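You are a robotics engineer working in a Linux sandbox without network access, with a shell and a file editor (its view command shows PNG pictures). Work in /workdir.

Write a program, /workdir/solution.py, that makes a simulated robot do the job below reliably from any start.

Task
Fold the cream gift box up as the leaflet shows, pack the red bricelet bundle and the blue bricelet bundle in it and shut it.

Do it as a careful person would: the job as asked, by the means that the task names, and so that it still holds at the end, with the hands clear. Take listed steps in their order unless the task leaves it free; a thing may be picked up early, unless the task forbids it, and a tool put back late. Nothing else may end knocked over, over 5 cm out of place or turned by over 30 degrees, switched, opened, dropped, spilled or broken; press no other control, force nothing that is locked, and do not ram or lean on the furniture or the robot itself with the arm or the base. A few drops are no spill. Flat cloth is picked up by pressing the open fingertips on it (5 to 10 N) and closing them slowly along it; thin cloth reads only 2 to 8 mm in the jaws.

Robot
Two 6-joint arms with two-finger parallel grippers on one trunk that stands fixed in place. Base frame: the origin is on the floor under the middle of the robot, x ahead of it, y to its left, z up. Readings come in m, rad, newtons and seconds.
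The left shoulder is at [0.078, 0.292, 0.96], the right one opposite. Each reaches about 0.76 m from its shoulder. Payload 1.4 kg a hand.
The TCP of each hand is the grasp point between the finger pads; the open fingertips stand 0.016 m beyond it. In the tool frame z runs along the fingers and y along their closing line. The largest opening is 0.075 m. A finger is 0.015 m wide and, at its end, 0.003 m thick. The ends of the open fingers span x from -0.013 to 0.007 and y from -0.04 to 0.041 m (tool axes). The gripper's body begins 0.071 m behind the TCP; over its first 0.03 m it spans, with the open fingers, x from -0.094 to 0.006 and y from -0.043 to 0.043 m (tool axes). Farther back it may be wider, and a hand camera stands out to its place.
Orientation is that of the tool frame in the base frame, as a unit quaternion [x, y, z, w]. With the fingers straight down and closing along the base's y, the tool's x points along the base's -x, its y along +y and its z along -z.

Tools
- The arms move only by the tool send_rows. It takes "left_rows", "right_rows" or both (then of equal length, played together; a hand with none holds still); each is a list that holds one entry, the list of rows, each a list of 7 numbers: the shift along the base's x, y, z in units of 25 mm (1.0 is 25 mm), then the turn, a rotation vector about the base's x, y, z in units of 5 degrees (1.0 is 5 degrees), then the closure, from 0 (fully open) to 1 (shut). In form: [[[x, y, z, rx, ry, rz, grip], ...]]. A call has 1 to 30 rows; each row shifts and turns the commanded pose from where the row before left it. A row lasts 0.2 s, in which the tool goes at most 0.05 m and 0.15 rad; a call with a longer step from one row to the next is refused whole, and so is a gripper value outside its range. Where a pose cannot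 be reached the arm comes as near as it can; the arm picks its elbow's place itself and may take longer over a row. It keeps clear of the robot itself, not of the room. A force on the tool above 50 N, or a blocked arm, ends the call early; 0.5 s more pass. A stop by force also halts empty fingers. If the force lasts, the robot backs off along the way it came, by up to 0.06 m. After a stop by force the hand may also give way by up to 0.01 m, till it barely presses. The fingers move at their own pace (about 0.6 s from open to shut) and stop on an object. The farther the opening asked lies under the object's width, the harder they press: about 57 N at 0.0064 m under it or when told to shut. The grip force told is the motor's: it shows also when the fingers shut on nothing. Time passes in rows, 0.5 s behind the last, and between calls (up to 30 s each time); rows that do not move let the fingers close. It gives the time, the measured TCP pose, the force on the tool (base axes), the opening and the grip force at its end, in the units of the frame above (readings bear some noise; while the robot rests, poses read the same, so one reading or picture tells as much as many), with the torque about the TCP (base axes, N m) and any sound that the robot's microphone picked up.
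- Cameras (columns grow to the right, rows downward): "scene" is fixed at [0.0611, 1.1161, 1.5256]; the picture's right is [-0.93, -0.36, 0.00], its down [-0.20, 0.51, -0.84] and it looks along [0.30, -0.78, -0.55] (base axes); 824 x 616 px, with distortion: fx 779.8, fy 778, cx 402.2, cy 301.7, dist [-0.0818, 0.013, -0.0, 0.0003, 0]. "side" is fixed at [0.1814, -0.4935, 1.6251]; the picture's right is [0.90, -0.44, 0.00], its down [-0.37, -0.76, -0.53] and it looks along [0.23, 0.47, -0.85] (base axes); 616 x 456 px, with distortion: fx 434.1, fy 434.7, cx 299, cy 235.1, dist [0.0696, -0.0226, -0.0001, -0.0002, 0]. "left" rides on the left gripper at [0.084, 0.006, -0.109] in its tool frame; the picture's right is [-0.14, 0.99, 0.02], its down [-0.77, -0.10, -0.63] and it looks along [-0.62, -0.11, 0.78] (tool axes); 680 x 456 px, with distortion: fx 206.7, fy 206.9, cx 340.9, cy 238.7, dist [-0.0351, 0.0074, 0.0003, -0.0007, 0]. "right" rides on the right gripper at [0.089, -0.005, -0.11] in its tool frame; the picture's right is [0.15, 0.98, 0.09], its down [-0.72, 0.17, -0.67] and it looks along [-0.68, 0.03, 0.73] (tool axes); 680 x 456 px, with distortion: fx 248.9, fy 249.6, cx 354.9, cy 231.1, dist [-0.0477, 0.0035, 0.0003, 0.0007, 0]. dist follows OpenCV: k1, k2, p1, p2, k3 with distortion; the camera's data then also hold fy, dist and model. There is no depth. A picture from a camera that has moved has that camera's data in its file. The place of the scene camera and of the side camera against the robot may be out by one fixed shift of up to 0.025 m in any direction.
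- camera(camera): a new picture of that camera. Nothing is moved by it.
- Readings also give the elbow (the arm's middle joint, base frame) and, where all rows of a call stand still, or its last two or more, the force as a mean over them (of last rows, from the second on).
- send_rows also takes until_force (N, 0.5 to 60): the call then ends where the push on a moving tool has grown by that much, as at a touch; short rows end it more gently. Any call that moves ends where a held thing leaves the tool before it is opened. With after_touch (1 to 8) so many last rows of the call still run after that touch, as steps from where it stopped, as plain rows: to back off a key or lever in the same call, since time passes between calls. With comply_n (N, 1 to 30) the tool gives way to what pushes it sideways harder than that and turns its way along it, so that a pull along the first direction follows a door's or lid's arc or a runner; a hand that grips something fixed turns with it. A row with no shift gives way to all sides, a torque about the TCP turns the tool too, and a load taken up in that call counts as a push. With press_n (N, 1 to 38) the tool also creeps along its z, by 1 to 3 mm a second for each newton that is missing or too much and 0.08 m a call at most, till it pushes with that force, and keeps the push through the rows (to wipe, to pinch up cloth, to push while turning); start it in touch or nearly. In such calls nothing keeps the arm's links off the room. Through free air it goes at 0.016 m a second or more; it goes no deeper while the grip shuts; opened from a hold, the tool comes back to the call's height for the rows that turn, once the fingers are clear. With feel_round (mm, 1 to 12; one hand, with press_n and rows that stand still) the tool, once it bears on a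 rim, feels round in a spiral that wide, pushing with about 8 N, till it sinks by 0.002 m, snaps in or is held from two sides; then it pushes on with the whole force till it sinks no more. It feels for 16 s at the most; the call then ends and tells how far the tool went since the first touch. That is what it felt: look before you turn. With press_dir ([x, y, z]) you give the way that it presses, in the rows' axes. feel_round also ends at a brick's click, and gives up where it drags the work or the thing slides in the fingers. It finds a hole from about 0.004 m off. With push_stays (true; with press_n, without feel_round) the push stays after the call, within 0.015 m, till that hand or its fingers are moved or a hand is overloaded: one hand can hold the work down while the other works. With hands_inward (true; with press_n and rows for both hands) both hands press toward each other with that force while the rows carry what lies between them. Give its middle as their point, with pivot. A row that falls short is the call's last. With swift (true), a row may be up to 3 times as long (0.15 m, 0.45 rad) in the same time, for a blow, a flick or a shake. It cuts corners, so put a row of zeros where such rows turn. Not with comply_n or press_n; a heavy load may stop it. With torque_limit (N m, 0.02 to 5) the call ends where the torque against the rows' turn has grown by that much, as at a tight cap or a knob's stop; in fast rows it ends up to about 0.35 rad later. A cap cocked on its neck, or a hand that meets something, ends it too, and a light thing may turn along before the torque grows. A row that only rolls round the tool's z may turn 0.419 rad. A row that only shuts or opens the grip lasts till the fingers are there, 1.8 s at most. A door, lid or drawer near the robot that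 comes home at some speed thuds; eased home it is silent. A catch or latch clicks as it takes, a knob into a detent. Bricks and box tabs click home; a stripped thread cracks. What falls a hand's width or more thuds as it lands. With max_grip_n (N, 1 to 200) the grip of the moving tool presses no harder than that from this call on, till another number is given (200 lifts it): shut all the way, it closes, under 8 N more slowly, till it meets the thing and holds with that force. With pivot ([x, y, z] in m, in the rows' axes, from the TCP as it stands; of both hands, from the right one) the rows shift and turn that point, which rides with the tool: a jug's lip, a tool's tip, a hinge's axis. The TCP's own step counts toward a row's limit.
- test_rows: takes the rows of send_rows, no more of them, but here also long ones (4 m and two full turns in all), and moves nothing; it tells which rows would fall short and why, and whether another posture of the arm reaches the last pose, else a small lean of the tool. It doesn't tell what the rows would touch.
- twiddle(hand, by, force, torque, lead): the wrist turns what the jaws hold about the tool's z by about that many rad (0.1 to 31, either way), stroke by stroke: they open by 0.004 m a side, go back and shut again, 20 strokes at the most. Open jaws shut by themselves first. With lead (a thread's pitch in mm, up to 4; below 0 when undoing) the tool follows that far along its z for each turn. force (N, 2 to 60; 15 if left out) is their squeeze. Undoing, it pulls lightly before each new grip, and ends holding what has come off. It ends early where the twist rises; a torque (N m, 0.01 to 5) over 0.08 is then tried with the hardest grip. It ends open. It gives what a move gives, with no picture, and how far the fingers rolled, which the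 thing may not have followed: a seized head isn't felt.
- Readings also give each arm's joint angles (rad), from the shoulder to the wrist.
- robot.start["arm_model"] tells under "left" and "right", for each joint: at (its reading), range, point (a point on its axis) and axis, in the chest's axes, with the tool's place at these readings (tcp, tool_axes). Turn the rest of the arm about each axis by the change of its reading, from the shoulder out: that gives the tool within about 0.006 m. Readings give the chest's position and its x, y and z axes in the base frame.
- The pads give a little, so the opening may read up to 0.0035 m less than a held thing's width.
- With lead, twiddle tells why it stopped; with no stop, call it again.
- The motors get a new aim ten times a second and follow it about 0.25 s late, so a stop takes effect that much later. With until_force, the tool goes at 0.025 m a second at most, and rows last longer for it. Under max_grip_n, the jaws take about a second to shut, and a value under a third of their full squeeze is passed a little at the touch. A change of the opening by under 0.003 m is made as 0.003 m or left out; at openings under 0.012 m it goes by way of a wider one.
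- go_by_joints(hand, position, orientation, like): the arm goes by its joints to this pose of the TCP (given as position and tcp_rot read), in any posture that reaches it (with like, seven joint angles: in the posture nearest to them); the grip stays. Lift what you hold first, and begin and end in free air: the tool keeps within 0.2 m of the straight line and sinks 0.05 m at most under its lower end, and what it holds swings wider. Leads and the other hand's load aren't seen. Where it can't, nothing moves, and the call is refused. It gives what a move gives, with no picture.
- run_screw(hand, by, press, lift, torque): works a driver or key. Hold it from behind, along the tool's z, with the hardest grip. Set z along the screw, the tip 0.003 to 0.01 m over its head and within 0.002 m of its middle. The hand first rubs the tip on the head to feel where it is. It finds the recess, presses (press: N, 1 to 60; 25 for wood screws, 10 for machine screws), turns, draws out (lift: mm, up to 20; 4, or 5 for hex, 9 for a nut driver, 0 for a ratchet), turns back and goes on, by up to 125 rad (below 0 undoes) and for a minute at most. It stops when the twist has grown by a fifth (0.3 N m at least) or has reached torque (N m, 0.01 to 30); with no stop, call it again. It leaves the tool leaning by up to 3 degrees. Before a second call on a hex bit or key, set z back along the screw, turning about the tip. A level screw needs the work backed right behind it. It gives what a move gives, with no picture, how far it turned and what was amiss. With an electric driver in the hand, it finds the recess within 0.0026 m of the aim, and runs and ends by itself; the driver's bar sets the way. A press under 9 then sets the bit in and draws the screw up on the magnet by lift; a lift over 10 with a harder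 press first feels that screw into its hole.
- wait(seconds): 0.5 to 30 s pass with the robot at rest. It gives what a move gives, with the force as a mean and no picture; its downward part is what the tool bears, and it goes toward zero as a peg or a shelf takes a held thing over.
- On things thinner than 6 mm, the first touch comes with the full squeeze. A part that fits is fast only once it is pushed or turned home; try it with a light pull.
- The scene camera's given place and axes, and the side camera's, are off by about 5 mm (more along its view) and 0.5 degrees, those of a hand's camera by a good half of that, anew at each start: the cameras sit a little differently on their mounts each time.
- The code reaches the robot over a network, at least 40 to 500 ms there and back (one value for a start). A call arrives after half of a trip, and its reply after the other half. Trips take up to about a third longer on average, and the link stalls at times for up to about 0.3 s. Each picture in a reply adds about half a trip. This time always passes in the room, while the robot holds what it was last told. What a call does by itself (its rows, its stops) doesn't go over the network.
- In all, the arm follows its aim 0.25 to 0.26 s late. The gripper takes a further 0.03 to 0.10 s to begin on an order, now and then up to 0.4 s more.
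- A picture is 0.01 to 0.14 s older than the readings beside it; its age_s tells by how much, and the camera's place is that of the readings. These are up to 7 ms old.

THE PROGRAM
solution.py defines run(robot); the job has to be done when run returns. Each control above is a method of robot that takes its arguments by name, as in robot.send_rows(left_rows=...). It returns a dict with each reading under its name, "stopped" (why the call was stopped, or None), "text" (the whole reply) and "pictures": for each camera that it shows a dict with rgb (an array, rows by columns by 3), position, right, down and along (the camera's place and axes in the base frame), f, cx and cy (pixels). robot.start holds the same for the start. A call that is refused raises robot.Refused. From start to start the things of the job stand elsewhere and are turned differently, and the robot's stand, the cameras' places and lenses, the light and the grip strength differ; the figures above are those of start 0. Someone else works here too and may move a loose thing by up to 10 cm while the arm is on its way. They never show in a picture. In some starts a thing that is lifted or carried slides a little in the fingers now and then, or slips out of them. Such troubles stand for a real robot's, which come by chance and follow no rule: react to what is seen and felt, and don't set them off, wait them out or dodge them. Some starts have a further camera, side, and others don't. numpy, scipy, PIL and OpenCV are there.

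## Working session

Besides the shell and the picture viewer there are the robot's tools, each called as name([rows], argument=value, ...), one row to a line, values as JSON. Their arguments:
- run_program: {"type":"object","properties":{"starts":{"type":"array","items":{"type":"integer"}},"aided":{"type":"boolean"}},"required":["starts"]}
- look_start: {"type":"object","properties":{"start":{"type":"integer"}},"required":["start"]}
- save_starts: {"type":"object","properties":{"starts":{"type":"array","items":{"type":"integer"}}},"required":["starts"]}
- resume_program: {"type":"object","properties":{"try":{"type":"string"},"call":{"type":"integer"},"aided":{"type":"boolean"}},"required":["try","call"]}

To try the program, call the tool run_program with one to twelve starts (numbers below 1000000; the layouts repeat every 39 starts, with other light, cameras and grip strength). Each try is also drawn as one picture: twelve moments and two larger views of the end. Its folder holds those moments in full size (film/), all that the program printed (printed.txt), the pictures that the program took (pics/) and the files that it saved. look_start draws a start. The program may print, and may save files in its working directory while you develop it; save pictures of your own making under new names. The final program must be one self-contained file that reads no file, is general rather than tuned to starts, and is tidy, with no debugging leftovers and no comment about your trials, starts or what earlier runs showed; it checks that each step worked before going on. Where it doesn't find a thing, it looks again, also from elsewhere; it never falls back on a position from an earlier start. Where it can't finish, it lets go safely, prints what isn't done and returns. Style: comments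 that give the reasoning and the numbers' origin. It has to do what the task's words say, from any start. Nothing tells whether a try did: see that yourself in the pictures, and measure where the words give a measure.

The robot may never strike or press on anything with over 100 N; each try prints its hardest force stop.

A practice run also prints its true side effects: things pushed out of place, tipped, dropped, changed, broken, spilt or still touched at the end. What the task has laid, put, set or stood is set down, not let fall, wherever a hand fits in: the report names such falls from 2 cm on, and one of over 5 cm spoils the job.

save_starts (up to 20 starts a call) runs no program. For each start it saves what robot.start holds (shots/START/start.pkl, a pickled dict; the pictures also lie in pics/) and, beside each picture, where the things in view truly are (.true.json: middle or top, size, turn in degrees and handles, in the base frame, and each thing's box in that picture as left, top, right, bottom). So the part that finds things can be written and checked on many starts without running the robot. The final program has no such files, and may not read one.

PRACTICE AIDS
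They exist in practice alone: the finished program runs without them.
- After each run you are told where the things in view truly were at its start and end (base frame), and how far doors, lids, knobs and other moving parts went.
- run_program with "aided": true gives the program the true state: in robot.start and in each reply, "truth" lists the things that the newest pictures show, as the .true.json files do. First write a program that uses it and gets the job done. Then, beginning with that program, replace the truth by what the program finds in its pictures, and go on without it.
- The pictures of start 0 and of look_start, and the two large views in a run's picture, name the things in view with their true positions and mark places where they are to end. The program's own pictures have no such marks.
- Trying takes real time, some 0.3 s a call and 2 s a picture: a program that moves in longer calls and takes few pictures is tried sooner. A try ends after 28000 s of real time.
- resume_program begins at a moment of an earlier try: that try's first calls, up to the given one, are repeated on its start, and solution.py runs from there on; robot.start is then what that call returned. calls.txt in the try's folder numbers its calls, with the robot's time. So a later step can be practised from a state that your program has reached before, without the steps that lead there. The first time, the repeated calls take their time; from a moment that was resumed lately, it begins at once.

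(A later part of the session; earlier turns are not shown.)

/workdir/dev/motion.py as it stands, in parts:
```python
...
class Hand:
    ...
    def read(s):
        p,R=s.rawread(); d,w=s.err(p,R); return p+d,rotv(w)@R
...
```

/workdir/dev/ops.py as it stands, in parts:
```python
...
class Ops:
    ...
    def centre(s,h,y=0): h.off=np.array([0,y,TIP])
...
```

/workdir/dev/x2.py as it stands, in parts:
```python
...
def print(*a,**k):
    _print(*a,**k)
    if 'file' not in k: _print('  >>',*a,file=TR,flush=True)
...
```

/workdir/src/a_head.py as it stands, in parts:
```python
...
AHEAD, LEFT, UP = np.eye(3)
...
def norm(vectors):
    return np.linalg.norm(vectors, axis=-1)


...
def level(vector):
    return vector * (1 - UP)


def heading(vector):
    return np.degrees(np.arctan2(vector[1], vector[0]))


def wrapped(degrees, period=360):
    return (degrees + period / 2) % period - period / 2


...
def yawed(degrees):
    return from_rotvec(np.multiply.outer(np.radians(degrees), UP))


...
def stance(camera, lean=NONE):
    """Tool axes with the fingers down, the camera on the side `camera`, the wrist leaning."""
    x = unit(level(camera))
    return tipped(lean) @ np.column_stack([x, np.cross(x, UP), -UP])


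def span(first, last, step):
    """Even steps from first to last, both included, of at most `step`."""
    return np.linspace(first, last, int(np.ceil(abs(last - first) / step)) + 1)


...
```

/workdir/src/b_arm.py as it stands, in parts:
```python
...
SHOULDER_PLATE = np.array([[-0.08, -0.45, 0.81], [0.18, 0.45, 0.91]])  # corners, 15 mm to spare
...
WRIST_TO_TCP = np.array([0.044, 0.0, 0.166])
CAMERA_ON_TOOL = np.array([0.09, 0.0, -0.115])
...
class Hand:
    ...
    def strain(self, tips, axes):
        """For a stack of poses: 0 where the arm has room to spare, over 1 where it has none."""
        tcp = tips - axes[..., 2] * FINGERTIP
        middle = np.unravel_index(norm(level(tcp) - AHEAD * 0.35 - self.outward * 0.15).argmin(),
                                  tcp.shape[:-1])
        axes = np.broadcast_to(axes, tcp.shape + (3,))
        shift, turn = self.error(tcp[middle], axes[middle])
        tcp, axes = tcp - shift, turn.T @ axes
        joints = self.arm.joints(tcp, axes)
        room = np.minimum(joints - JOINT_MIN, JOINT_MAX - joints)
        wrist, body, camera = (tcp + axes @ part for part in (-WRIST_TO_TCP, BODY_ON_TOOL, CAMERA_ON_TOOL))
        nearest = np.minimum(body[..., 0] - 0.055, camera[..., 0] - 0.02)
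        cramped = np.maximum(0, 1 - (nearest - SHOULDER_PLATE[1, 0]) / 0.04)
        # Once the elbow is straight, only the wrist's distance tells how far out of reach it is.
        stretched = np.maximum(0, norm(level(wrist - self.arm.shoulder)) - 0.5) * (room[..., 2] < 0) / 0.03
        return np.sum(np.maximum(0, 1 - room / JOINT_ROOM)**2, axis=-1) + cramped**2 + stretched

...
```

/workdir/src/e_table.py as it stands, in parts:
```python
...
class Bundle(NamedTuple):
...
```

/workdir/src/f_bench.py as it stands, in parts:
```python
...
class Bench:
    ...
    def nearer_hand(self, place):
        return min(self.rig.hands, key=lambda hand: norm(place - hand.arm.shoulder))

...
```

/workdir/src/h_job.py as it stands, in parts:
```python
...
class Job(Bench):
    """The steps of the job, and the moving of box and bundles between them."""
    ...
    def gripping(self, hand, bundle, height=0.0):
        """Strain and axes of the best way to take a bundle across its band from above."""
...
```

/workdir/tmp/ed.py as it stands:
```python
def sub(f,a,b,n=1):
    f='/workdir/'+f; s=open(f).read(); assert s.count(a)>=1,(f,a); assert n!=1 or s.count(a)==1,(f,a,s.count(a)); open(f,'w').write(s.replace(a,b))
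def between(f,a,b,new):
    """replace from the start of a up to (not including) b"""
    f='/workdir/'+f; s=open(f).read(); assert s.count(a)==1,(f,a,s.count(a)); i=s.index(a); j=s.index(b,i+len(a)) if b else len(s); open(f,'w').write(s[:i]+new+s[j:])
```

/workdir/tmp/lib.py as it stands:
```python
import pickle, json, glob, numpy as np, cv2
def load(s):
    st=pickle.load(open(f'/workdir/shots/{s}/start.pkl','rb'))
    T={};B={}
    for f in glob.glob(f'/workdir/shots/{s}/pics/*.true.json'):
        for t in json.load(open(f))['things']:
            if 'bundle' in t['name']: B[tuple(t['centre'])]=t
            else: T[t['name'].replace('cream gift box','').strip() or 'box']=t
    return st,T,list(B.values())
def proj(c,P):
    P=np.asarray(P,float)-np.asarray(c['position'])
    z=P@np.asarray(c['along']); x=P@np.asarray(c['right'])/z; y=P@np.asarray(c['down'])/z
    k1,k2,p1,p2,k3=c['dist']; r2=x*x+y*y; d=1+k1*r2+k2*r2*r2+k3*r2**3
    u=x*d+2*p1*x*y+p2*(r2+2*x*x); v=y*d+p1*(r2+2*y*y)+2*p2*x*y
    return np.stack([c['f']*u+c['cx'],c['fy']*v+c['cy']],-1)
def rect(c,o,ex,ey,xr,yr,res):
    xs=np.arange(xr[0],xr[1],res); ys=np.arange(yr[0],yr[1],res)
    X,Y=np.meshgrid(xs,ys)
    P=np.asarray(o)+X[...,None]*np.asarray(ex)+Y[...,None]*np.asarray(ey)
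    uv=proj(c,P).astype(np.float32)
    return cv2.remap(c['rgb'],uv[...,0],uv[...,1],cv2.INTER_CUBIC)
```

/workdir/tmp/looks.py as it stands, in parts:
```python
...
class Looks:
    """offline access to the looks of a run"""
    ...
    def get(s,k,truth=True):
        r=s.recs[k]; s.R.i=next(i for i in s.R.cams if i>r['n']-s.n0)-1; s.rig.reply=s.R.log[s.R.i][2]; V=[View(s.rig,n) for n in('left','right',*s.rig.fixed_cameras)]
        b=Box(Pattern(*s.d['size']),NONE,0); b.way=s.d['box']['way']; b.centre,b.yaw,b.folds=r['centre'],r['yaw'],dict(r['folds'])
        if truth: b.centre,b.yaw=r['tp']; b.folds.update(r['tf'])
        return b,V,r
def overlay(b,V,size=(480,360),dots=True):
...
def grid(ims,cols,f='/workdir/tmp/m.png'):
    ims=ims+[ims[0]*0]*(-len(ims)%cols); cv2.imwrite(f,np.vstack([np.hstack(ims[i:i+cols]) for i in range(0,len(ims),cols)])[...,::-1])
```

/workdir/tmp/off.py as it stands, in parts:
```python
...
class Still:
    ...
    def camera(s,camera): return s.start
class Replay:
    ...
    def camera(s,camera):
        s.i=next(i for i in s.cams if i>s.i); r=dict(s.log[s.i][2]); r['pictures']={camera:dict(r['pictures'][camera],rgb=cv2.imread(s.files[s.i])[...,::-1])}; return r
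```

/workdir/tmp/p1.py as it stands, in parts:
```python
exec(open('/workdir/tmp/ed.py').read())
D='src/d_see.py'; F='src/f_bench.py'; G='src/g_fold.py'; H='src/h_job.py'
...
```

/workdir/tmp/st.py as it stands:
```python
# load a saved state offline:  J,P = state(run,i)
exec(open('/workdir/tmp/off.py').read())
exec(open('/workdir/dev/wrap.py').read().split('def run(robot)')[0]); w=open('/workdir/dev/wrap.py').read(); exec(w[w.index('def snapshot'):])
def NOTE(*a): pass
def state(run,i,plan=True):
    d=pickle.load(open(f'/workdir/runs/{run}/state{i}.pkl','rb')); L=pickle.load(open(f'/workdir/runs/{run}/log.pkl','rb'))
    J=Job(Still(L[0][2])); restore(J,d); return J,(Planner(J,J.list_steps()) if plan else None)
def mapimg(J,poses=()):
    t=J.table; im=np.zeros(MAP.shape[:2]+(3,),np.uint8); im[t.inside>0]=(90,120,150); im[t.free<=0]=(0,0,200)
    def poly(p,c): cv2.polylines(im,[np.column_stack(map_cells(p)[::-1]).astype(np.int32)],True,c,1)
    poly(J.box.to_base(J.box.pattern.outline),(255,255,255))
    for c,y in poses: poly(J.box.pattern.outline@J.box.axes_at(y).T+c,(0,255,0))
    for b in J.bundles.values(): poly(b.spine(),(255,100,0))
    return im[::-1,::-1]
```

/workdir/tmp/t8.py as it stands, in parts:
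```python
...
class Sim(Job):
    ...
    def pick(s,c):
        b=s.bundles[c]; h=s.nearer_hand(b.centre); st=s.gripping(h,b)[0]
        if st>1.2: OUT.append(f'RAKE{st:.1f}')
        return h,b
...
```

```bash
cd /workdir; cat runs/0{66,80,81,85}*/trace.txt | grep scoop | cut -c1-60 | head -30; cat dev/x3.py | head -70
```

```text
#114 scoop 0.875 27.1 -2.79 | nW=22 | d0,-1,1 | -125,-13,17 
#221 scoop 0.85 31 -6.55 | fW=28 | d2,-2,1 | 123,-10,15 -52,
#475 scoop 0.859 24.6 -0.974 | nG=19 | d1,2,0 t8 | 34,192,-1
#504 scoop 0.838 30.1 -1.14 | nG=28 | d1,2,-0 t8 | 35,190,-1
#542 scoop 0.726 15.1 -2.46 | fG=13 | d1,3,0 t2 | -46,188,-9
#127 scoop 0.787 24.9 -0.838 | nW=19 | d4,-3,1 | -121,-22,16
#156 scoop 0.849 30.6 -1.11 | nW=29 | d0,-1,-1 | -122,-17,20
#224 scoop 0.87 32.1 -3.9 | fW=30 | d2,-5,1 | 122,-14,19 -46
#438 scoop 0.908 30.5 0.688 | nG=26 | d-2,4,-0 t8 | 28,211,-
#476 scoop 0.747 16.3 -2.23 | fG=15 | d2,4,-0 t1 | -46,208,-
#107 scoop 0.893 25.8 -1.99 | nW=20 | d-1,0,1 | -125,-15,16 
#147 scoop 0.837 19.4 -2.87 | fW=17 | d1,-1,0 | 124,-10,10 -
#314 scoop 0.845 28.5 -3.21 | nG=21 | d2,4,-0 t9 | 33,216,-1
#383 scoop 0.757 15.8 -6.36 | fG=15 | d0,5,-0 t2 | -47,214,-
#411 scoop 0.732 17.7 -6.41 | fG=16 | d0,3,-0 t2 | -47,212,-
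import copy
USE_TRUTH=True; RESUME='068_start9'; LAST=99; TRIES=3
TR=open('trace.txt','w'); SEEN={}; LOOKS=[]; J=None
_print=print
def print(*a,**k):
    _print(*a,**k)
    if 'file' not in k: _print('  >>',*a,file=TR,flush=True)
def ints(v): return ','.join(str(int(round(x))) for x in np.ravel(v))
def tname(k):
    if isinstance(k,tuple): return ('left ' if k[1]*J.box.way<0 else 'right ')+{'wall':'side','wing':'lid wing'}.get(k[0],k[0])
    return {'front':'front wall','rim':'wall top','inner':'inner wall','back':'back wall','flap':'lid flap'}.get(k,k)
def short(k): return (('n' if k[1]<0 else 'f')+{'wall':'W','wing':'G','front ear':'FE','back ear':'BE'}[k[0]]) if isinstance(k,tuple) else k
def tfolds(): return {k:SPY.T[tname(k)]['now'] for k in J.box.folds if tname(k) in SPY.T}
def mine(p): return J.g[0]+yawed(J.g[1])@(np.array(p)-J.g[2])
def tpose():
    b=SPY.T['box']; return mine([*b['centre'][:2],J.g[2][2]]),J.box.yaw+wrapped(b['yaw']+J.g[1]-J.box.yaw,180)
def NOTE(tag,*vals):
    t=f'#{SPY.n} {tag} '+' '.join(ints(v) if np.ndim(v) else v if isinstance(v,str) else f'{v:.3g}' for v in vals)
    if SPY.T and J.box:
        f={k:v for k,v in tfolds().items() if abs(v-SEEN.get(k,0))>2}; SEEN.update(f); c,y=tpose()
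        t+=' | '+' '.join(f'{short(k)}={v:.0f}' for k,v in f.items())+f" | d{ints(J.box.from_base(c)[:2]*1000)},{y-J.box.yaw:.0f}"+(f" t{SPY.T['box']['tilt']}" if SPY.T['box']['tilt'] else '')
    if tag!='look': t+=' | '+' '.join(ints(h.tip*1000) for h in J.hands)
    print(t,file=TR,flush=True)
class DevJob(Job):
    def look(s,*creases):
        b=s.box; rec=dict(n=SPY.n,centre=b.centre,yaw=b.yaw,folds=dict(b.folds),creases=creases); q=0; V=None
        try: V=Job.look(s,*creases); q=Tracker(b,V).quality()
        except Setback:
            if not(USE_TRUTH and SPY.T): raise
        finally:
            LOOKS.append(rec); ks=dict.fromkeys(k for c in creases for k in c)
            NOTE('look',f'q{q:.2f}',[*b.centre[:2]*1000,b.yaw],*[f'{short(k)}~{b.folds[k]:.0f}' for k in ks])
            if SPY.T: rec.update(tf=tfolds(),tp=tpose())
        if USE_TRUTH and SPY.T:
            b.folds.update(tfolds()); c,y=tpose()
            if norm(c-b.centre)>.005 or abs(y-b.yaw)>2: b.centre,b.yaw=c,y
        return V
def main(robot):
    global J
    first=0
    if RESUME:
        fs=[pickle.load(open(f'/workdir/runs/{RESUME}/{f}','rb')) for f in os.listdir(f'/workdir/runs/{RESUME}') if f.startswith('state')]
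        d=min(fs,key=lambda d:abs(d['time']-robot.start['time'])); SPY.n=d['n']; first=d['index']; SPY.T={**d['T'],**SPY.T} if SPY.T else {}
        J=DevJob(robot); restore(J,d)
    else:
        J=DevJob(robot); J.survey(); b=J.box; J.g=None
        if SPY.T:
            t=SPY.T['box']; v=np.subtract(SPY.T['lid']['centre'],t['centre']); J.g=(b.centre.copy(),wrapped(b.yaw-heading(v)+90,180),np.array([*t['centre'][:2],t['foot_top_z'][0]]))
            NOTE('survey',b.pattern.size*1000,np.array(t['size'][:2])*1000,*J.rig.fixed_cameras,*[min(([*(mine(t['centre'])-x.centre)[:2]*1000,wrapped(t['yaw']+J.g[1]-heading(x.along),180)] for t in SPY.B),key=norm) for x in J.bundles.values()])
    F=Folds(J); b=J.box; worker,holder=J.hands; H=b.height; c0=b.centre.copy()
    for lean,under,P in [(24,6,11),(24,6,14),(10,6,11),(10,6,14),(0,6,12)]*3:
        b.centre,b.yaw=tpose()
        if norm(b.centre-c0)>.02: J.slide(np.linspace(b.centre,c0,7),np.linspace(b.yaw,4,7)); b.centre,b.yaw=tpose()
        crease,axes,place=F.wall_grips(NEAR); out=crease.out; axes=tipped(out*under)@stance(-Y,-Y*lean); held=-UP*26; Fr=lambda:ints(np.array(J.rig.reply['right_wrist_force'])@b.axes); w=lambda:tfolds()['wall',NEAR]
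        try:
            F.hold(holder,place,26,stance(-Y*.3-X,Y*30+X*4)); crease=F.touch_down(worker,crease,H,axes)
            toward=level(holder.aim-worker.tip); aside=toward/-(toward@out)+out
            J.rig.move({worker:[To(crease.at(H+.011,0),push=-UP*2.5,rows=2),To(crease.at(H-.002,0),push=(aside-out)*3-UP*2,rows=7),To(push=(aside-out)*8-UP*2,rows=7)],holder:[To(rows=9),To(push=held-(aside-out)*5,rows=7)]})
            A=[]
            for a in range(3,40,3):
                p=np.interp(a,[4,22],[8,P]); f=Fr(); d=norm(tpose()[0]-b.centre)*1000; z=(worker.tip-crease.at(H,w()))[2]*1000
                J.rig.move({worker:[To(crease.at(H-.002,a),push=crease.ray(a+90)*np.interp(a,[0,20],[-2,4])+(aside-crease.ray(a))*p,rows=2)],holder:[To(push=held-(aside-out)*(p-3),rows=2)]}); A.append(f'{z:.1f}>{w():.0f}')
                if w()>=16 or (worker.tip-crease.at(H,0))@out<-.03: break
            print(lean,under,P,*A[:1],*A[-4:],f'a{a} F{f} d{d:.0f}',file=TR); F.withdraw()
        except Setback as e: print(e,file=TR); J.rig.free_hands(.87)cat: 'runs/066*/trace.txt': No such file or directory
```

```bash
cd /workdir && python3 tmp/lv2.py 089_start24 108 122 | cut -c1-130; python3 tmp/lv2.py 089_start4 119 145 | cut -c1-130
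```

```text
#108 t226 box 0,0,0 |r -48,-13,10 -114,-13,3 w67 F-2,2,-2 |l 28,27,-12 w0 F2,3,27 |  
#109 t228 box 0,0,0 |r -47,-12,12 -114,-13,4 w67 F-5,-1,-2 |l 27,27,-12 w0 F6,5,27 | ls=2 
#110 t228 box 0,0,0 |r -46,-13,12 -113,-13,5 w67 F-2,2,-2 |l 27,27,-12 w0 F8,4,27 |  
#111 t230 box 0,-1,0 |r -46,-12,14 -112,-12,7 w67 F-19,-4,-2 |l 27,28,-12 w0 F4,5,26 | ls=6 
#112 t231 box 0,-1,0 |r -46,-12,16 -112,-12,9 w67 F-11,-1,-2 |l 27,28,-12 w0 F5,5,26 | ls=8 
#113 t232 box 0,-1,0 |r -46,-12,17 -112,-12,9 w67 F-17,-3,-3 |l 27,28,-12 w0 F5,5,28 |  
#114 t233 box 0,-1,0 |r -45,-12,19 -111,-12,11 w67 F-17,-4,-3 |l 27,28,-12 w0 F5,5,26 | ls=11 
#115 t234 box 0,-1,0 |r -44,-12,22 -111,-12,15 w67 F-11,-1,-2 |l 27,28,-12 w0 F6,5,28 | ls=15 
#116 t235 box 0,-1,0 |r -44,-12,23 -111,-12,15 w67 F-17,-3,-2 |l 27,28,-12 w0 F4,4,27 |  
#117 t236 box 0,-1,0 |r -43,-12,25 -110,-12,18 w67 F-21,-5,-2 |l 27,28,-12 w0 F4,5,27 | ls=20 
#118 t237 box 0,-1,0 |r -42,-13,27 -109,-12,20 w67 F-23,-6,2 |l 27,28,-12 w0 F5,5,26 | ls=24 
#119 t238 box 0,-1,0 |r -41,-13,29 -108,-13,22 w67 F-24,-5,1 |l 27,28,-12 w0 F5,5,27 | ls=27 
#120 t239 box 0,-1,0 |r -38,-13,34 -104,-13,27 w67 F-27,-6,2 |l 27,28,-12 w0 F5,5,26 | ls=35 
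#121 t240 box 0,-1,0 |r 37,-11,85 -23,-9,59 w66 F-13,-4,0 |l 27,28,-12 w0 F5,6,27 | ls=50 
#122 t242 box 0,-1,0 |r 31,-12,84 -31,-12,64 w66 F15,4,0 |l 34,27,-7 w0 F-2,2,28 | ls=44 
#119 t251 box 0,0,0 |l -132,-8,0 -59,-7,9 w74 F-9,-2,-1 |r 39,27,-11 w0 F6,3,27 |  
#120 t252 box 0,0,0 |l -131,-8,1 -58,-7,10 w74 F-13,-3,-4 |r 38,27,-12 w0 F5,4,27 |  
#121 t253 box 0,0,0 |l -131,-8,2 -57,-8,12 w74 F-8,1,-4 |r 37,27,-13 w0 F3,5,26 | rs=2 
#122 t254 box 0,0,0 |l -131,-8,4 -57,-8,13 w74 F-12,-2,-3 |r 37,27,-13 w0 F3,3,26 | rs=4 
#123 t255 box 0,0,0 |l -131,-8,6 -57,-8,16 w74 F-11,-1,-3 |r 37,27,-13 w0 F3,3,26 | rs=6 
#124 t256 box 0,0,0 |l -130,-8,8 -56,-8,17 w74 F-10,0,-4 |r 37,27,-13 w0 F3,4,25 | rs=8 
#125 t257 box 0,0,0 |l -129,-8,11 -56,-8,20 w74 F-14,-2,-3 |r 37,27,-13 w0 F3,3,27 | rs=11 
#126 t258 box 0,0,0 |l -129,-8,13 -55,-8,22 w74 F-14,-2,-5 |r 37,27,-13 w0 F4,3,27 | rs=14 
#127 t259 box 0,0,0 |l -128,-8,14 -55,-8,23 w74 F-10,-2,-3 |r 37,27,-13 w0 F3,3,26 |  
#128 t260 box 0,0,0 |l -127,-8,19 -53,-8,28 w74 F-14,-1,-4 |r 37,27,-13 w0 F3,2,27 | rs=20 
#129 t261 box 0,0,0 |l -126,-8,21 -52,-8,30 w74 F-16,-3,-1 |r 37,27,-13 w0 F3,4,25 | rs=23 
#130 t262 box 0,0,0 |l -122,-8,27 -49,-9,37 w74 F-14,-3,-2 |r 37,27,-13 w0 F3,4,26 | rs=32 
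#131 t263 box 0,0,0 |l -27,-3,68 39,-6,99 w73 F-5,-4,1 |r 37,27,-13 w0 F3,4,27 | rs=15 
#132 t266 box 0,0,0 |l -36,-7,69 35,-7,87 w73 F9,3,-1 |r 43,27,-9 w0 F3,0,27 |  
#133 t268 box 0,0,0 |l -150,-9,12 -78,-9,19 w73 F3,2,1 |r 43,27,-9 w0 F2,0,27 |  
#134 t270 box 0,0,0 |l -151,-10,-2 -79,-9,6 w73 F-1,-1,7 |r 43,27,-9 w0 F2,1,27 |  
#135 t274 box 0,0,0 |l -130,-10,0 -56,-10,9 w74 F-15,-5,1 |r 40,26,-9 w0 F5,2,26 |  
#136 t275 box 0,0,0 |l -129,-10,0 -56,-10,10 w74 F-14,-3,0 |r 40,26,-10 w0 F7,2,26 |  
#137 t276 box 0,0,0 |l -126,-10,7 -53,-10,18 w74 F-11,-1,-1 |r 38,27,-11 w0 F6,2,26 | rs=23 
#138 t277 box 0,0,0 |l -124,-10,12 -50,-10,22 w74 F-6,0,-1 |r 37,27,-13 w0 F1,5,27 | rs=28 
#139 t278 box 0,0,0 |l -121,-10,16 -48,-10,27 w74 F-13,-2,1 |r 37,26,-12 w0 F12,1,25 | rs=34 
#140 t279 box 0,0,0 |l -120,-10,18 -47,-10,29 w74 F-8,-1,2 |r 37,26,-12 w0 F9,2,26 | rs=38 
#141 t280 box 0,0,0 |l -116,-11,23 -43,-10,34 w74 F-13,-3,2 |r 37,26,-12 w0 F10,2,25 | rs=45 
#142 t281 box 0,0,0 |l -119,-11,20 -46,-10,29 w74 F-16,-3,5 |r 37,26,-12 w0 F10,2,25 | rs=41 
#143 t282 box 0,0,0 |l -122,-10,16 -49,-10,25 w74 F0,2,2 |r 37,26,-12 w0 F9,1,26 | rs=35 
#144 t283 box 0,0,0 |l -116,-10,23 -43,-10,35 w74 F4,3,1 |r 37,26,-12 w0 F11,1,25 | rs=44 
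#145 t284 box 0,0,0 |l -101,-9,31 -28,-9,44 w74 F-12,-3,3 |r 37,26,-12 w0 F9,2,27 | rs=66 
```

```bash
cd /workdir && for r in 080 081 085 089; do cat runs/$r*/trace.txt | grep -E "scoop|pressed" | awk '{if($2=="scoop") printf "s%d ",$4; else printf "p%s/%s; ",$3,$4}'; echo; done; cat > tmp/sc.py <<'E'
# true angle per call during each scoop
import sys,glob,pickle,re
for pat in sys.argv[1:]:
  for d in sorted(glob.glob(f'/workdir/runs/{pat}*')):
    L=pickle.load(open(d+'/log.pkl','rb'))
    if L[0][2]['time']>1: continue
    for l in open(d+'/trace.txt'):
        if ' scoop ' not in l: continue
        n=int(l.split()[0][1:]); rows=[]
        for i in range(n,n-25,-1):
            k=L[i][1]; r=k.get('left_rows') or k.get('right_rows')
            if not r or len(r[0])>4: break
            rows.append({t['name']:t['now'] for t in L[i][2].get('truth',[]) if 'now' in t})
        rows=rows[::-1]+[{t['name']:t['now'] for t in L[n+j][2].get('truth',[]) if 'now' in t} for j in (3,)]
        ks=[k for k in rows[0] if all(k in r for r in rows)]
        if not ks: continue
        k=max(ks,key=lambda k:max(r[k] for r in rows)-min(r[k] for r in rows))
        print(d.split('_')[-1][5:],k[15:],' '.join(f'{r[k]:.0f}' for r in rows[3:-1]),'rest',round(rows[-1][k]),'lift',l.split()[5])
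E
python3 tmp/sc.py 085 089 | grep -v "^37"
```

```text
s27 p-179/1.12; p162/0.615; s31 p164/0.894; p97.8/0.778; s24 p176/0.867; s30 p169/0.966; s15 p178/2.24; p163/0.539; p|/|; p|/lid=79; p|/back=55; s24 p-178/0.771; s30 p165/0.951; s32 p164/0.86; p95.7/0.812; s30 p170/0.947; s16 p168/1.07; p|/lid=91; p|/back=46; s25 p162/0.899; s19 p167/1.01; p99.2/0.862; s28 p177/0.917; p167/0.63; s15 p176/1.34; s17 p177/2.3; p156/0.569; p|/back=90; p|/back=90; p|/|; 


s49 p162/0.737; s47 p165/0.735; p165/0.782; s130 s83 s89 p165/0.729; s48 p167/0.723; s47 p160/0.765; s130 s136 s137 s131 s134 s135 s130 s136 s137 s132 s135 s134 s131 s67 p160/0.681; s47 p164/0.682; p163/0.874; s51 p162/0.793; s48 p165/0.688; p103/0.706; s51 p169/0.762; s59 p171/0.735; 
19 right side 6 8 10 13 16 20 24 31 37 45 rest 20 lift 4.9
19 left side 4 5 7 9 13 16 18 22 30 42 rest 18 lift 6.5
24 left side 2 6 8 8 11 15 17 20 24 27 35 50 rest 44 lift 7.3
24 left side  rest 44 lift -1.5
24 left side  rest 44 lift -1.5
24 right side 3 3 6 6 9 12 14 15 17 27 43 rest 19 lift 7.3
3 left side 11 13 16 20 25 30 35 39 43 rest 17 lift 3.3
4 right side 4 6 8 11 14 15 20 23 32 15 rest 15 lift 6.5
4 right side 34 38 45 41 35 44 66 rest 38 lift 0.9
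4 left side 4 6 8 12 14 20 25 30 37 45 rest 19 lift 4.9
7 left side 11 12 13 16 21 24 27 33 39 46 rest 20 lift 4.9
7 right side 5 6 8 9 11 15 21 30 37 46 rest 20 lift 5.7
7 left lid wing 6 8 11 12 15 18 21 25 28 34 44 rest 19 lift 6.5
7 right lid wing 7 10 10 11 11 14 24 36 51 rest 23 lift 5.7
```

```bash
cd /workdir && sed -n '/^class Tracker/,$p' src/d_see.py; cat tmp/looks.py tmp/t7.py
```

```text
class Tracker:
    """Fits the model of the partly folded box to the edges in a few pictures."""

    def __init__(self, box, views):
        self.box, self.views = box, views
        self.sharp = [view.edge_field(1.2) for view in views]
        self.soft = [view.edge_field(3.0) for view in views]

    def shift(self, reach, swing, step):
        """Move the model to the best place within `reach` and the best yaw within `swing`."""
        box = self.box
        frames = box.frames(box.folds)
        points, directions = box.edges(frames)
        seen = [box.in_sight(frames, points, box.from_base(view.origin)) for view in self.views]
        fields, every = (self.soft, 3) if step > 0.003 else (self.sharp, 1)
        # Turning about the middle of the edges, which lie up to 0.2 m from it.
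        middle = level(points[0].mean(axis=0))
        places = box.to_base(middle) + np.array(list(product(*[span(-reach, reach, step)] * 2, [0])))
        yaws = box.yaw + span(-swing, swing, np.degrees(step / 0.2))
        scores = np.array([sum(
            view.edge_evidence(field, places[:, None] + (points[own][::every] - middle) @ axes.T,
                               directions[own][::every] @ axes.T)[0].sum(axis=1)
            for view, field, own in zip(self.views, fields, seen)) for axes in box.axes_at(yaws)])
        yaw, place = np.unravel_index(scores.argmax(), scores.shape)
        box.yaw = yaws[yaw]
        box.centre = places[place] - box.axes @ middle

    def evidence(self, folds):
        """Summed evidence, and number of edge points in sight, for each set of folds."""
        box = self.box
        frames = box.frames({**box.folds, **folds})
        points, directions = box.edges(frames)
        moving = np.ptp(points, axis=0).max(axis=-1) > 0.004
        total = count = 0
        for view, field in zip(self.views, self.sharp):
            placed, along = box.to_base(points), directions @ box.axes.T
            evidence, shown = view.edge_evidence(field, placed, along)
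            seen = shown & box.in_sight(frames, points, box.from_base(view.origin))
            # An edge in the picture that a resting panel accounts for says nothing of a moving one.
            resting = ~moving & seen.any(axis=0)
            ends = placed[0, resting, None] + along[0, resting, None] * [[-0.006], [0.006]]
            taken = cv2.polylines(np.zeros_like(view.clear), list(view.project(ends).round().astype(np.int32)),
                                  False, 1, 4)
            seen &= ~moving | (sample(taken, view.project(placed)) < 0.5)
            total, count = total + (evidence * seen).sum(axis=1), count + seen.sum(axis=1)
        return total, count

    def bend(self, choices):
        """Set these creases to the best combination of the angles offered for them."""
        grids = np.meshgrid(*choices.values())
        folds = {name: grid.ravel() for name, grid in zip(choices, grids)}
        total, count = self.evidence(folds)
        # An edge that ought to show but does not counts against; a hidden one says nothing.
        # Where the pictures leave it open, the angles that are expected win.
        unexpected = sum((angles - self.box.folds[name])**2 for name, angles in folds.items())
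        best = np.argmax(total - 0.12 * count + 2 * np.exp(-unexpected / 20**2))
        self.box.folds.update({name: angles[best] for name, angles in folds.items()})

    def follow(self, reach, swing, creases):
        """Fit place and creases from coarse to fine. Gives how clearly the pictures bear them out."""
        self.shift(reach, swing, 0.005)
        for step in (0.002, 0.0007):
            self.shift(3 * step, np.degrees(3 * step / 0.2), step)
            for choices in creases:
                self.bend(choices)
        total, count = self.evidence({})
        return total[0] / max(count[0], 200)


exec(open('/workdir/tmp/off.py').read())
class Looks:
    """offline access to the looks of a run"""
    def __init__(s,run):
        s.R=Replay(run); s.recs=pickle.load(open(s.R.dir+'/looks.pkl','rb'))
        s.d=d=min((pickle.load(open(f,'rb')) for f in glob.glob(s.R.dir+'/state*.pkl')),key=lambda d:d['n']); s.n0=d['n'] if s.R.start['time']>1 else 0
        s.rig=Rig(s.R); s.rig.fixed_cameras=d['fixed']
        for h,x in zip(s.rig.hands,d['hands']): vars(h).update(x)
    def get(s,k,truth=True):
        r=s.recs[k]; s.R.i=next(i for i in s.R.cams if i>r['n']-s.n0)-1; s.rig.reply=s.R.log[s.R.i][2]; V=[View(s.rig,n) for n in('left','right',*s.rig.fixed_cameras)]
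        b=Box(Pattern(*s.d['size']),NONE,0); b.way=s.d['box']['way']; b.centre,b.yaw,b.folds=r['centre'],r['yaw'],dict(r['folds'])
        if truth: b.centre,b.yaw=r['tp']; b.folds.update(r['tf'])
        return b,V,r
def overlay(b,V,size=(480,360),dots=True):
    fr=b.frames(b.folds); P,_=b.edges(fr); out=[]
    for v in V:
        px=v.project(b.to_base(P)); ok=(v.shows(px)&b.in_sight(fr,P,b.from_base(v.origin)))[0]; px=px[0]
        lo,hi=np.maximum(px.min(0)-15,0),np.minimum(px.max(0)+15,v.rgb.shape[1::-1]); k=min(np.array(size)/(hi-lo))
        im=cv2.warpAffine(v.rgb,np.array([[k,0,-k*lo[0]],[0,k,-k*lo[1]]]),size,flags=cv2.INTER_CUBIC)
        if dots:
            for p in px[ok]: cv2.circle(im,tuple(np.rint((p-lo)*k).astype(int)),1,(255,0,0),-1)
        out.append(im)
    return out
def grid(ims,cols,f='/workdir/tmp/m.png'):
    ims=ims+[ims[0]*0]*(-len(ims)%cols); cv2.imwrite(f,np.vstack([np.hstack(ims[i:i+cols]) for i in range(0,len(ims),cols)])[...,::-1])
# margin of the true angle over the best wrong one, per crease, at the tracked pose
exec(open('/workdir/tmp/looks.py').read())
def short(k): return (('n' if k[1]<0 else 'f')+{'wall':'W','wing':'G','front ear':'FE','back ear':'BE'}[k[0]]) if isinstance(k,tuple) else k
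R={}
for run in sys.argv[1:]:
  L=Looks(run); last=None
  for k,r in enumerate(L.recs):
    if 'tf' not in r or not r['creases'] or r['tf'].get('lid',0)>20: continue
    key=tuple(round(v/3) for v in r['tf'].values())
    if key==last: continue
    last=key; b,V,r=L.get(k); T=Tracker(b,V)
    for step in (.002,.0007): T.shift(3*step,np.degrees(3*step/.2),step)
    for name in dict.fromkeys(k for c in r['creases'] for k in c):
      lo,hi=[f(f(c[name]) for c in r['creases'] if name in c) for f in (min,max)]; a=span(lo,hi,3); t=b.folds[name]
      if name in('back','lid','rim','inner'): continue
      for THICK in (1,2,4):
        tot,cnt=T.evidence({name:a})
        for PEN in (.04,.08,.12):
          s=tot-PEN*cnt; near=abs(a-t)<10; R.setdefault((THICK,PEN),[]).append((s[near].max()-s[~near].max(),f"{run[-1]}.{k}{short(name)}{a[~near][s[~near].argmax()]:.0f}/{t:.0f}"))
for k,v in R.items(): v.sort(); print(k,len(v),'med %.1f'%v[len(v)//2][0],' '.join(f'{n}:{m:.1f}' for m,n in v[:9]))
```

```bash
cd /workdir && cat > tmp/a.py <<'E'
exec(open('/workdir/tmp/looks.py').read())
ims=[]
for run,pick in(('089_start4',lambda r:r['tf'].get(('wall',1),0)>80),('089_start24',lambda r:r['tf'].get(('front ear',-1),0)>80)):
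    L=Looks(run); k=next(i for i,r in enumerate(L.recs) if pick(r)); b,V,r=L.get(k); o=overlay(b,V,(400,300),dots=False); ims+=o+[o[0]*0]*(4-len(o))
grid(ims,4)
E
python3 tmp/a.py
```

```text
(no output)
```

View /workdir/tmp/m.png

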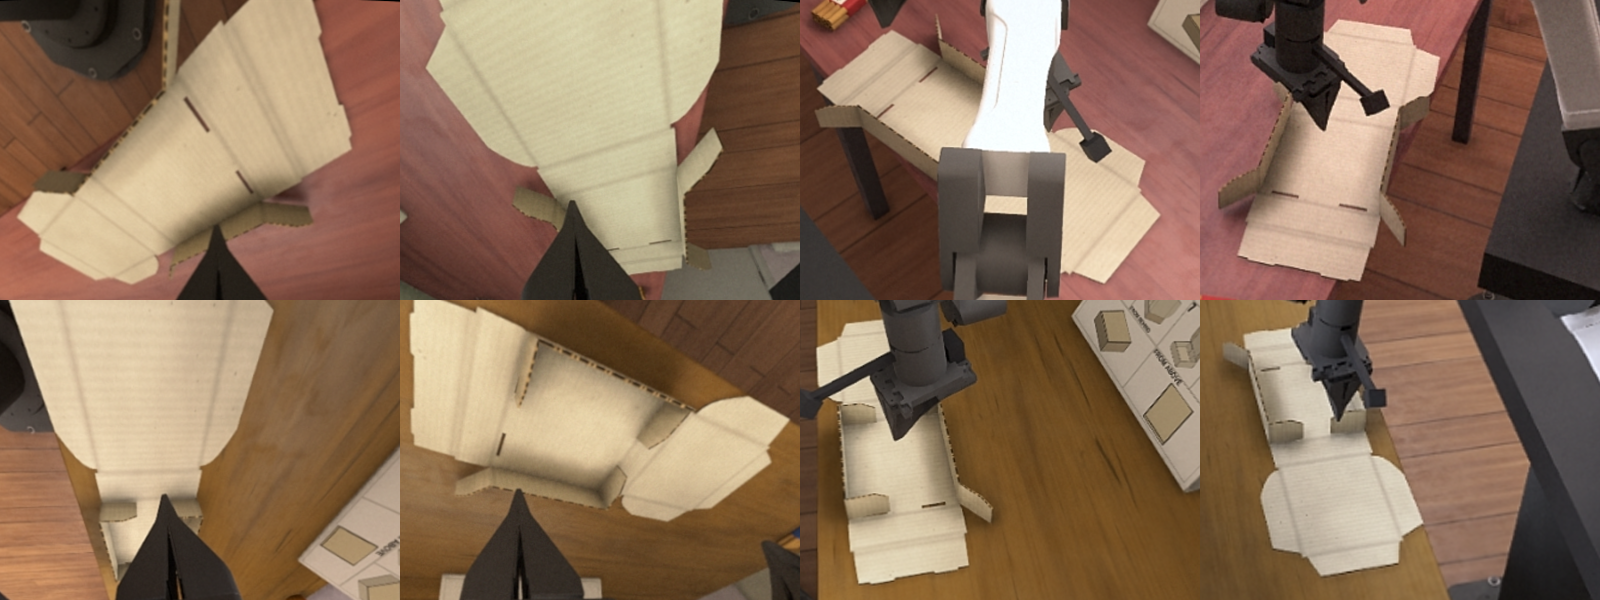

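```bash
cd /workdir && python3 - <<'E'
exec(open('/workdir/tmp/ed.py').read())
sub('src/b_arm.py','''        nearest = np.minimum(body[..., 0] - 0.055, camera[..., 0] - 0.02)
        cramped = np.maximum(0, 1 - (nearest - SHOULDER_PLATE[1, 0]) / 0.04)
''','''        body, camera = (norm(level(part - np.clip(part, *SHOULDER_PLATE))) for part in (body, camera))
        cramped = np.maximum(0, 1 - np.minimum(body - 0.055, camera - 0.02) / 0.04)
''')
E
cat > tmp/a.py <<'E'
exec(open('/workdir/tmp/off.py').read())
for s in range(39):
    st,T,_=load(s); o,yaw,size,inside,free,B=pickle.load(open(f'/workdir/tmp/lay{s}.pkl','rb')); j=Job(Still(st))
    for b in B:
        bu=Bundle(np.array([*b['centre'][:2],o[2]]),yawed(b['yaw'])@AHEAD); h=j.nearer_hand(bu.centre); ac=np.cross(UP,bu.along)
        r=min((h.strain(bu.centre[None],stance(bu.along*c,bu.along*l+ac*ro))[0]+(l/45)**2+abs(ro)/20,c,l,ro) for c,l,ro in product((1,-1),span(-28,28,7),(-5,0,5)))
        old=j.gripping(h,bu)[0]
        if old>.5: print(s,(bu.centre[:2]*1000).round(),round(wrapped(b['yaw'],180)),'r%.0f'%(norm(level(bu.centre-h.arm.shoulder))*1000),'old %.1f new %.1f'%(old,r[0]),r[1:])
E
python3 tmp/a.py | sed 's/np.float64//g'
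```

```text
5 [261. 503.] 55 r286 old 0.6 new 0.2 (1, (-14.0), 0)
6 [291. 386.] -24 r246 old 0.6 new 0.1 (1, (-14.0), 0)
12 [ 650. -177.] 33 r603 old 0.9 new 0.9 (1, (28.0), -5)
14 [ 663. -253.] 64 r605 old 1.4 new 1.4 (1, (-28.0), 5)
20 [ 614. -130.] 59 r579 old 0.6 new 0.6 (-1, (-28.0), 0)
30 [251. 445.] 61 r240 old 0.7 new 0.2 (-1, (21.0), 0)
37 [681. 257.] -63 r622 old 4.5 new 4.5 (1, (-28.0), -5)
```

```bash
cd /workdir && sed -i 's/if old>.5:/if s in(7,35):/' tmp/a.py && python3 tmp/a.py | sed 's/np.float64//g'; grep -n -A8 "== 12" runs/089_start7/trace.txt | cut -c1-150; python3 - <<'E'
exec(open('/workdir/tmp/st.py').read())
J,_=state('089_start7',12,False)
for c,b in J.bundles.items():
    h=J.nearer_hand(b.centre); s,a=J.gripping(h,b); print(c,b.centre*1000,heading(b.along),s,a[:,0],a[:,2])
E
sed -n 416,420p runs/089_start7/calls.txt | cut -c1-150
```

```text
7 [241. 450.] -22 r235 old 0.3 new 0.3 (-1, (-7.0), 0)
7 [ 361. -273.] 41 r302 old 0.0 new 0.0 (-1, (0.0), 0)
35 [ 311. -108.] 2 r316 old 0.2 new 0.0 (-1, (7.0), 0)
35 [271. 616.] -11 r380 old 0.0 new 0.0 (-1, (0.0), 0)
68:== 12 the red bundle packed #414
69-  >>    !! ["left hw 7 (row 7: the arm would meet the robot's body; short by 0.008 m and 0.0 rad)"]
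70-  >> the red bundle packed: left hand out of reach, approached as far as the arm can: row 7 (row 7: the arm would meet the robot's body; short by 0
71-#420 fix step 10.7 |  | d1,0,1 | -5,-92,142 -151,490,126
72-#421 fix step 1.66 |  | d1,0,1 | -5,-92,142 -154,505,122
73-#428 look q0.37 389,-20,1 |  | d2,-1,1
74-  >>    !! ["left hw 3 (row 3: the arm would meet the robot's body; short by 0.004 m and 0.0 rad)"]
75-  >> the red bundle packed: left hand out of reach, approached as far as the arm can: row 3 (row 3: the arm would meet the robot's body; short by 0
76-#434 fix step 13 |  | d2,-1,1 | 1,-96,151 -141,491,127
red [232.4 450.9 746.5] -21.84462268775844 0.40734577510435044 [-0.9  0.4 -0.2] [ 0.2 -0.1 -1. ]
blue [ 398.6 -475.9  746.5] 29.999999999999996 0.0 [-0.9 -0.5  0. ] [ 0.  0. -1.]
416 890.3 s camera
417 893.9 s send_rows
418 895.9 s send_rows
419 897.0 s send_rows
420 901.7 s send_rows
```

```bash
cd /workdir && python3 - <<'E'
exec(open('/workdir/tmp/st.py').read())
np.set_printoptions(precision=2)
L=pickle.load(open('/workdir/runs/089_start7/log.pkl','rb'))
for i in range(414,len(L)):
    r=L[i][2]
    if 'short by' in r['text']:
        p=np.array(r['left_position']); A=Rotation.from_quat(r['left_tcp_rot']).as_matrix(); print(i,len(L[i][1]['left_rows'][0]),p*1000,(p+A@CAMERA_ON_TOOL)*1000,(p-A@WRIST_TO_TCP)*1000,r['left_joint angles'])
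print(L[417][2]['text'][:400]); print(L[0][2]['arm_model']['left'].keys() if isinstance(L[0][2]['arm_model']['left'],dict) else '')
E
```

```text
418 26 [234.  459.9 777.4] [104.59 449.17 844.21] [200.73 382.32 926.96] [-0.527, 0.04, 0.0, 2.976, -0.475, 1.676, -0.857]
432 26 [236.4 462.  777.5] [104.17 446.45 837.48] [199.22 390.88 929.33] [-0.579, 0.037, 0.0, 2.964, -0.473, 1.616, -0.801]
446 26 [236.1 462.7 778.3] [103.45 446.13 837.07] [198.2  392.65 930.45] [-0.592, 0.024, 0.0, 2.964, -0.464, 1.604, -0.794]
460 26 [236.5 463.1 778. ] [103.97 446.46 837.02] [198.92 393.   930.2 ] [-0.588, 0.031, 0.0, 2.96, -0.466, 1.607, -0.792]
time: 893.9
left_position: [0.2477, 0.499, 0.7747]
left_tcp_rot: [0.139, 0.946, 0.222, 0.192]
left_wrist_force: [0.4, -0.1, 2.9]
left_wrist_torque: [-0.05, 0.09, 0.04]
left_gripper_width: 0.0
left_finger_force: 41.7
left_joint angles: [-0.665, 0.161, 0.0, 2.836, -0.45, 1.599, -0.965]
left_elbow: [0.1091, 0.338, 1.221]
right_position: [0.3967, -0.1161, 0.9055]
right_tcp_rot: [-0.213, 0.973, 0.055, 
dict_keys(['at', 'range', 'point', 'axis', 'slides', 'tcp', 'tool_axes'])
```

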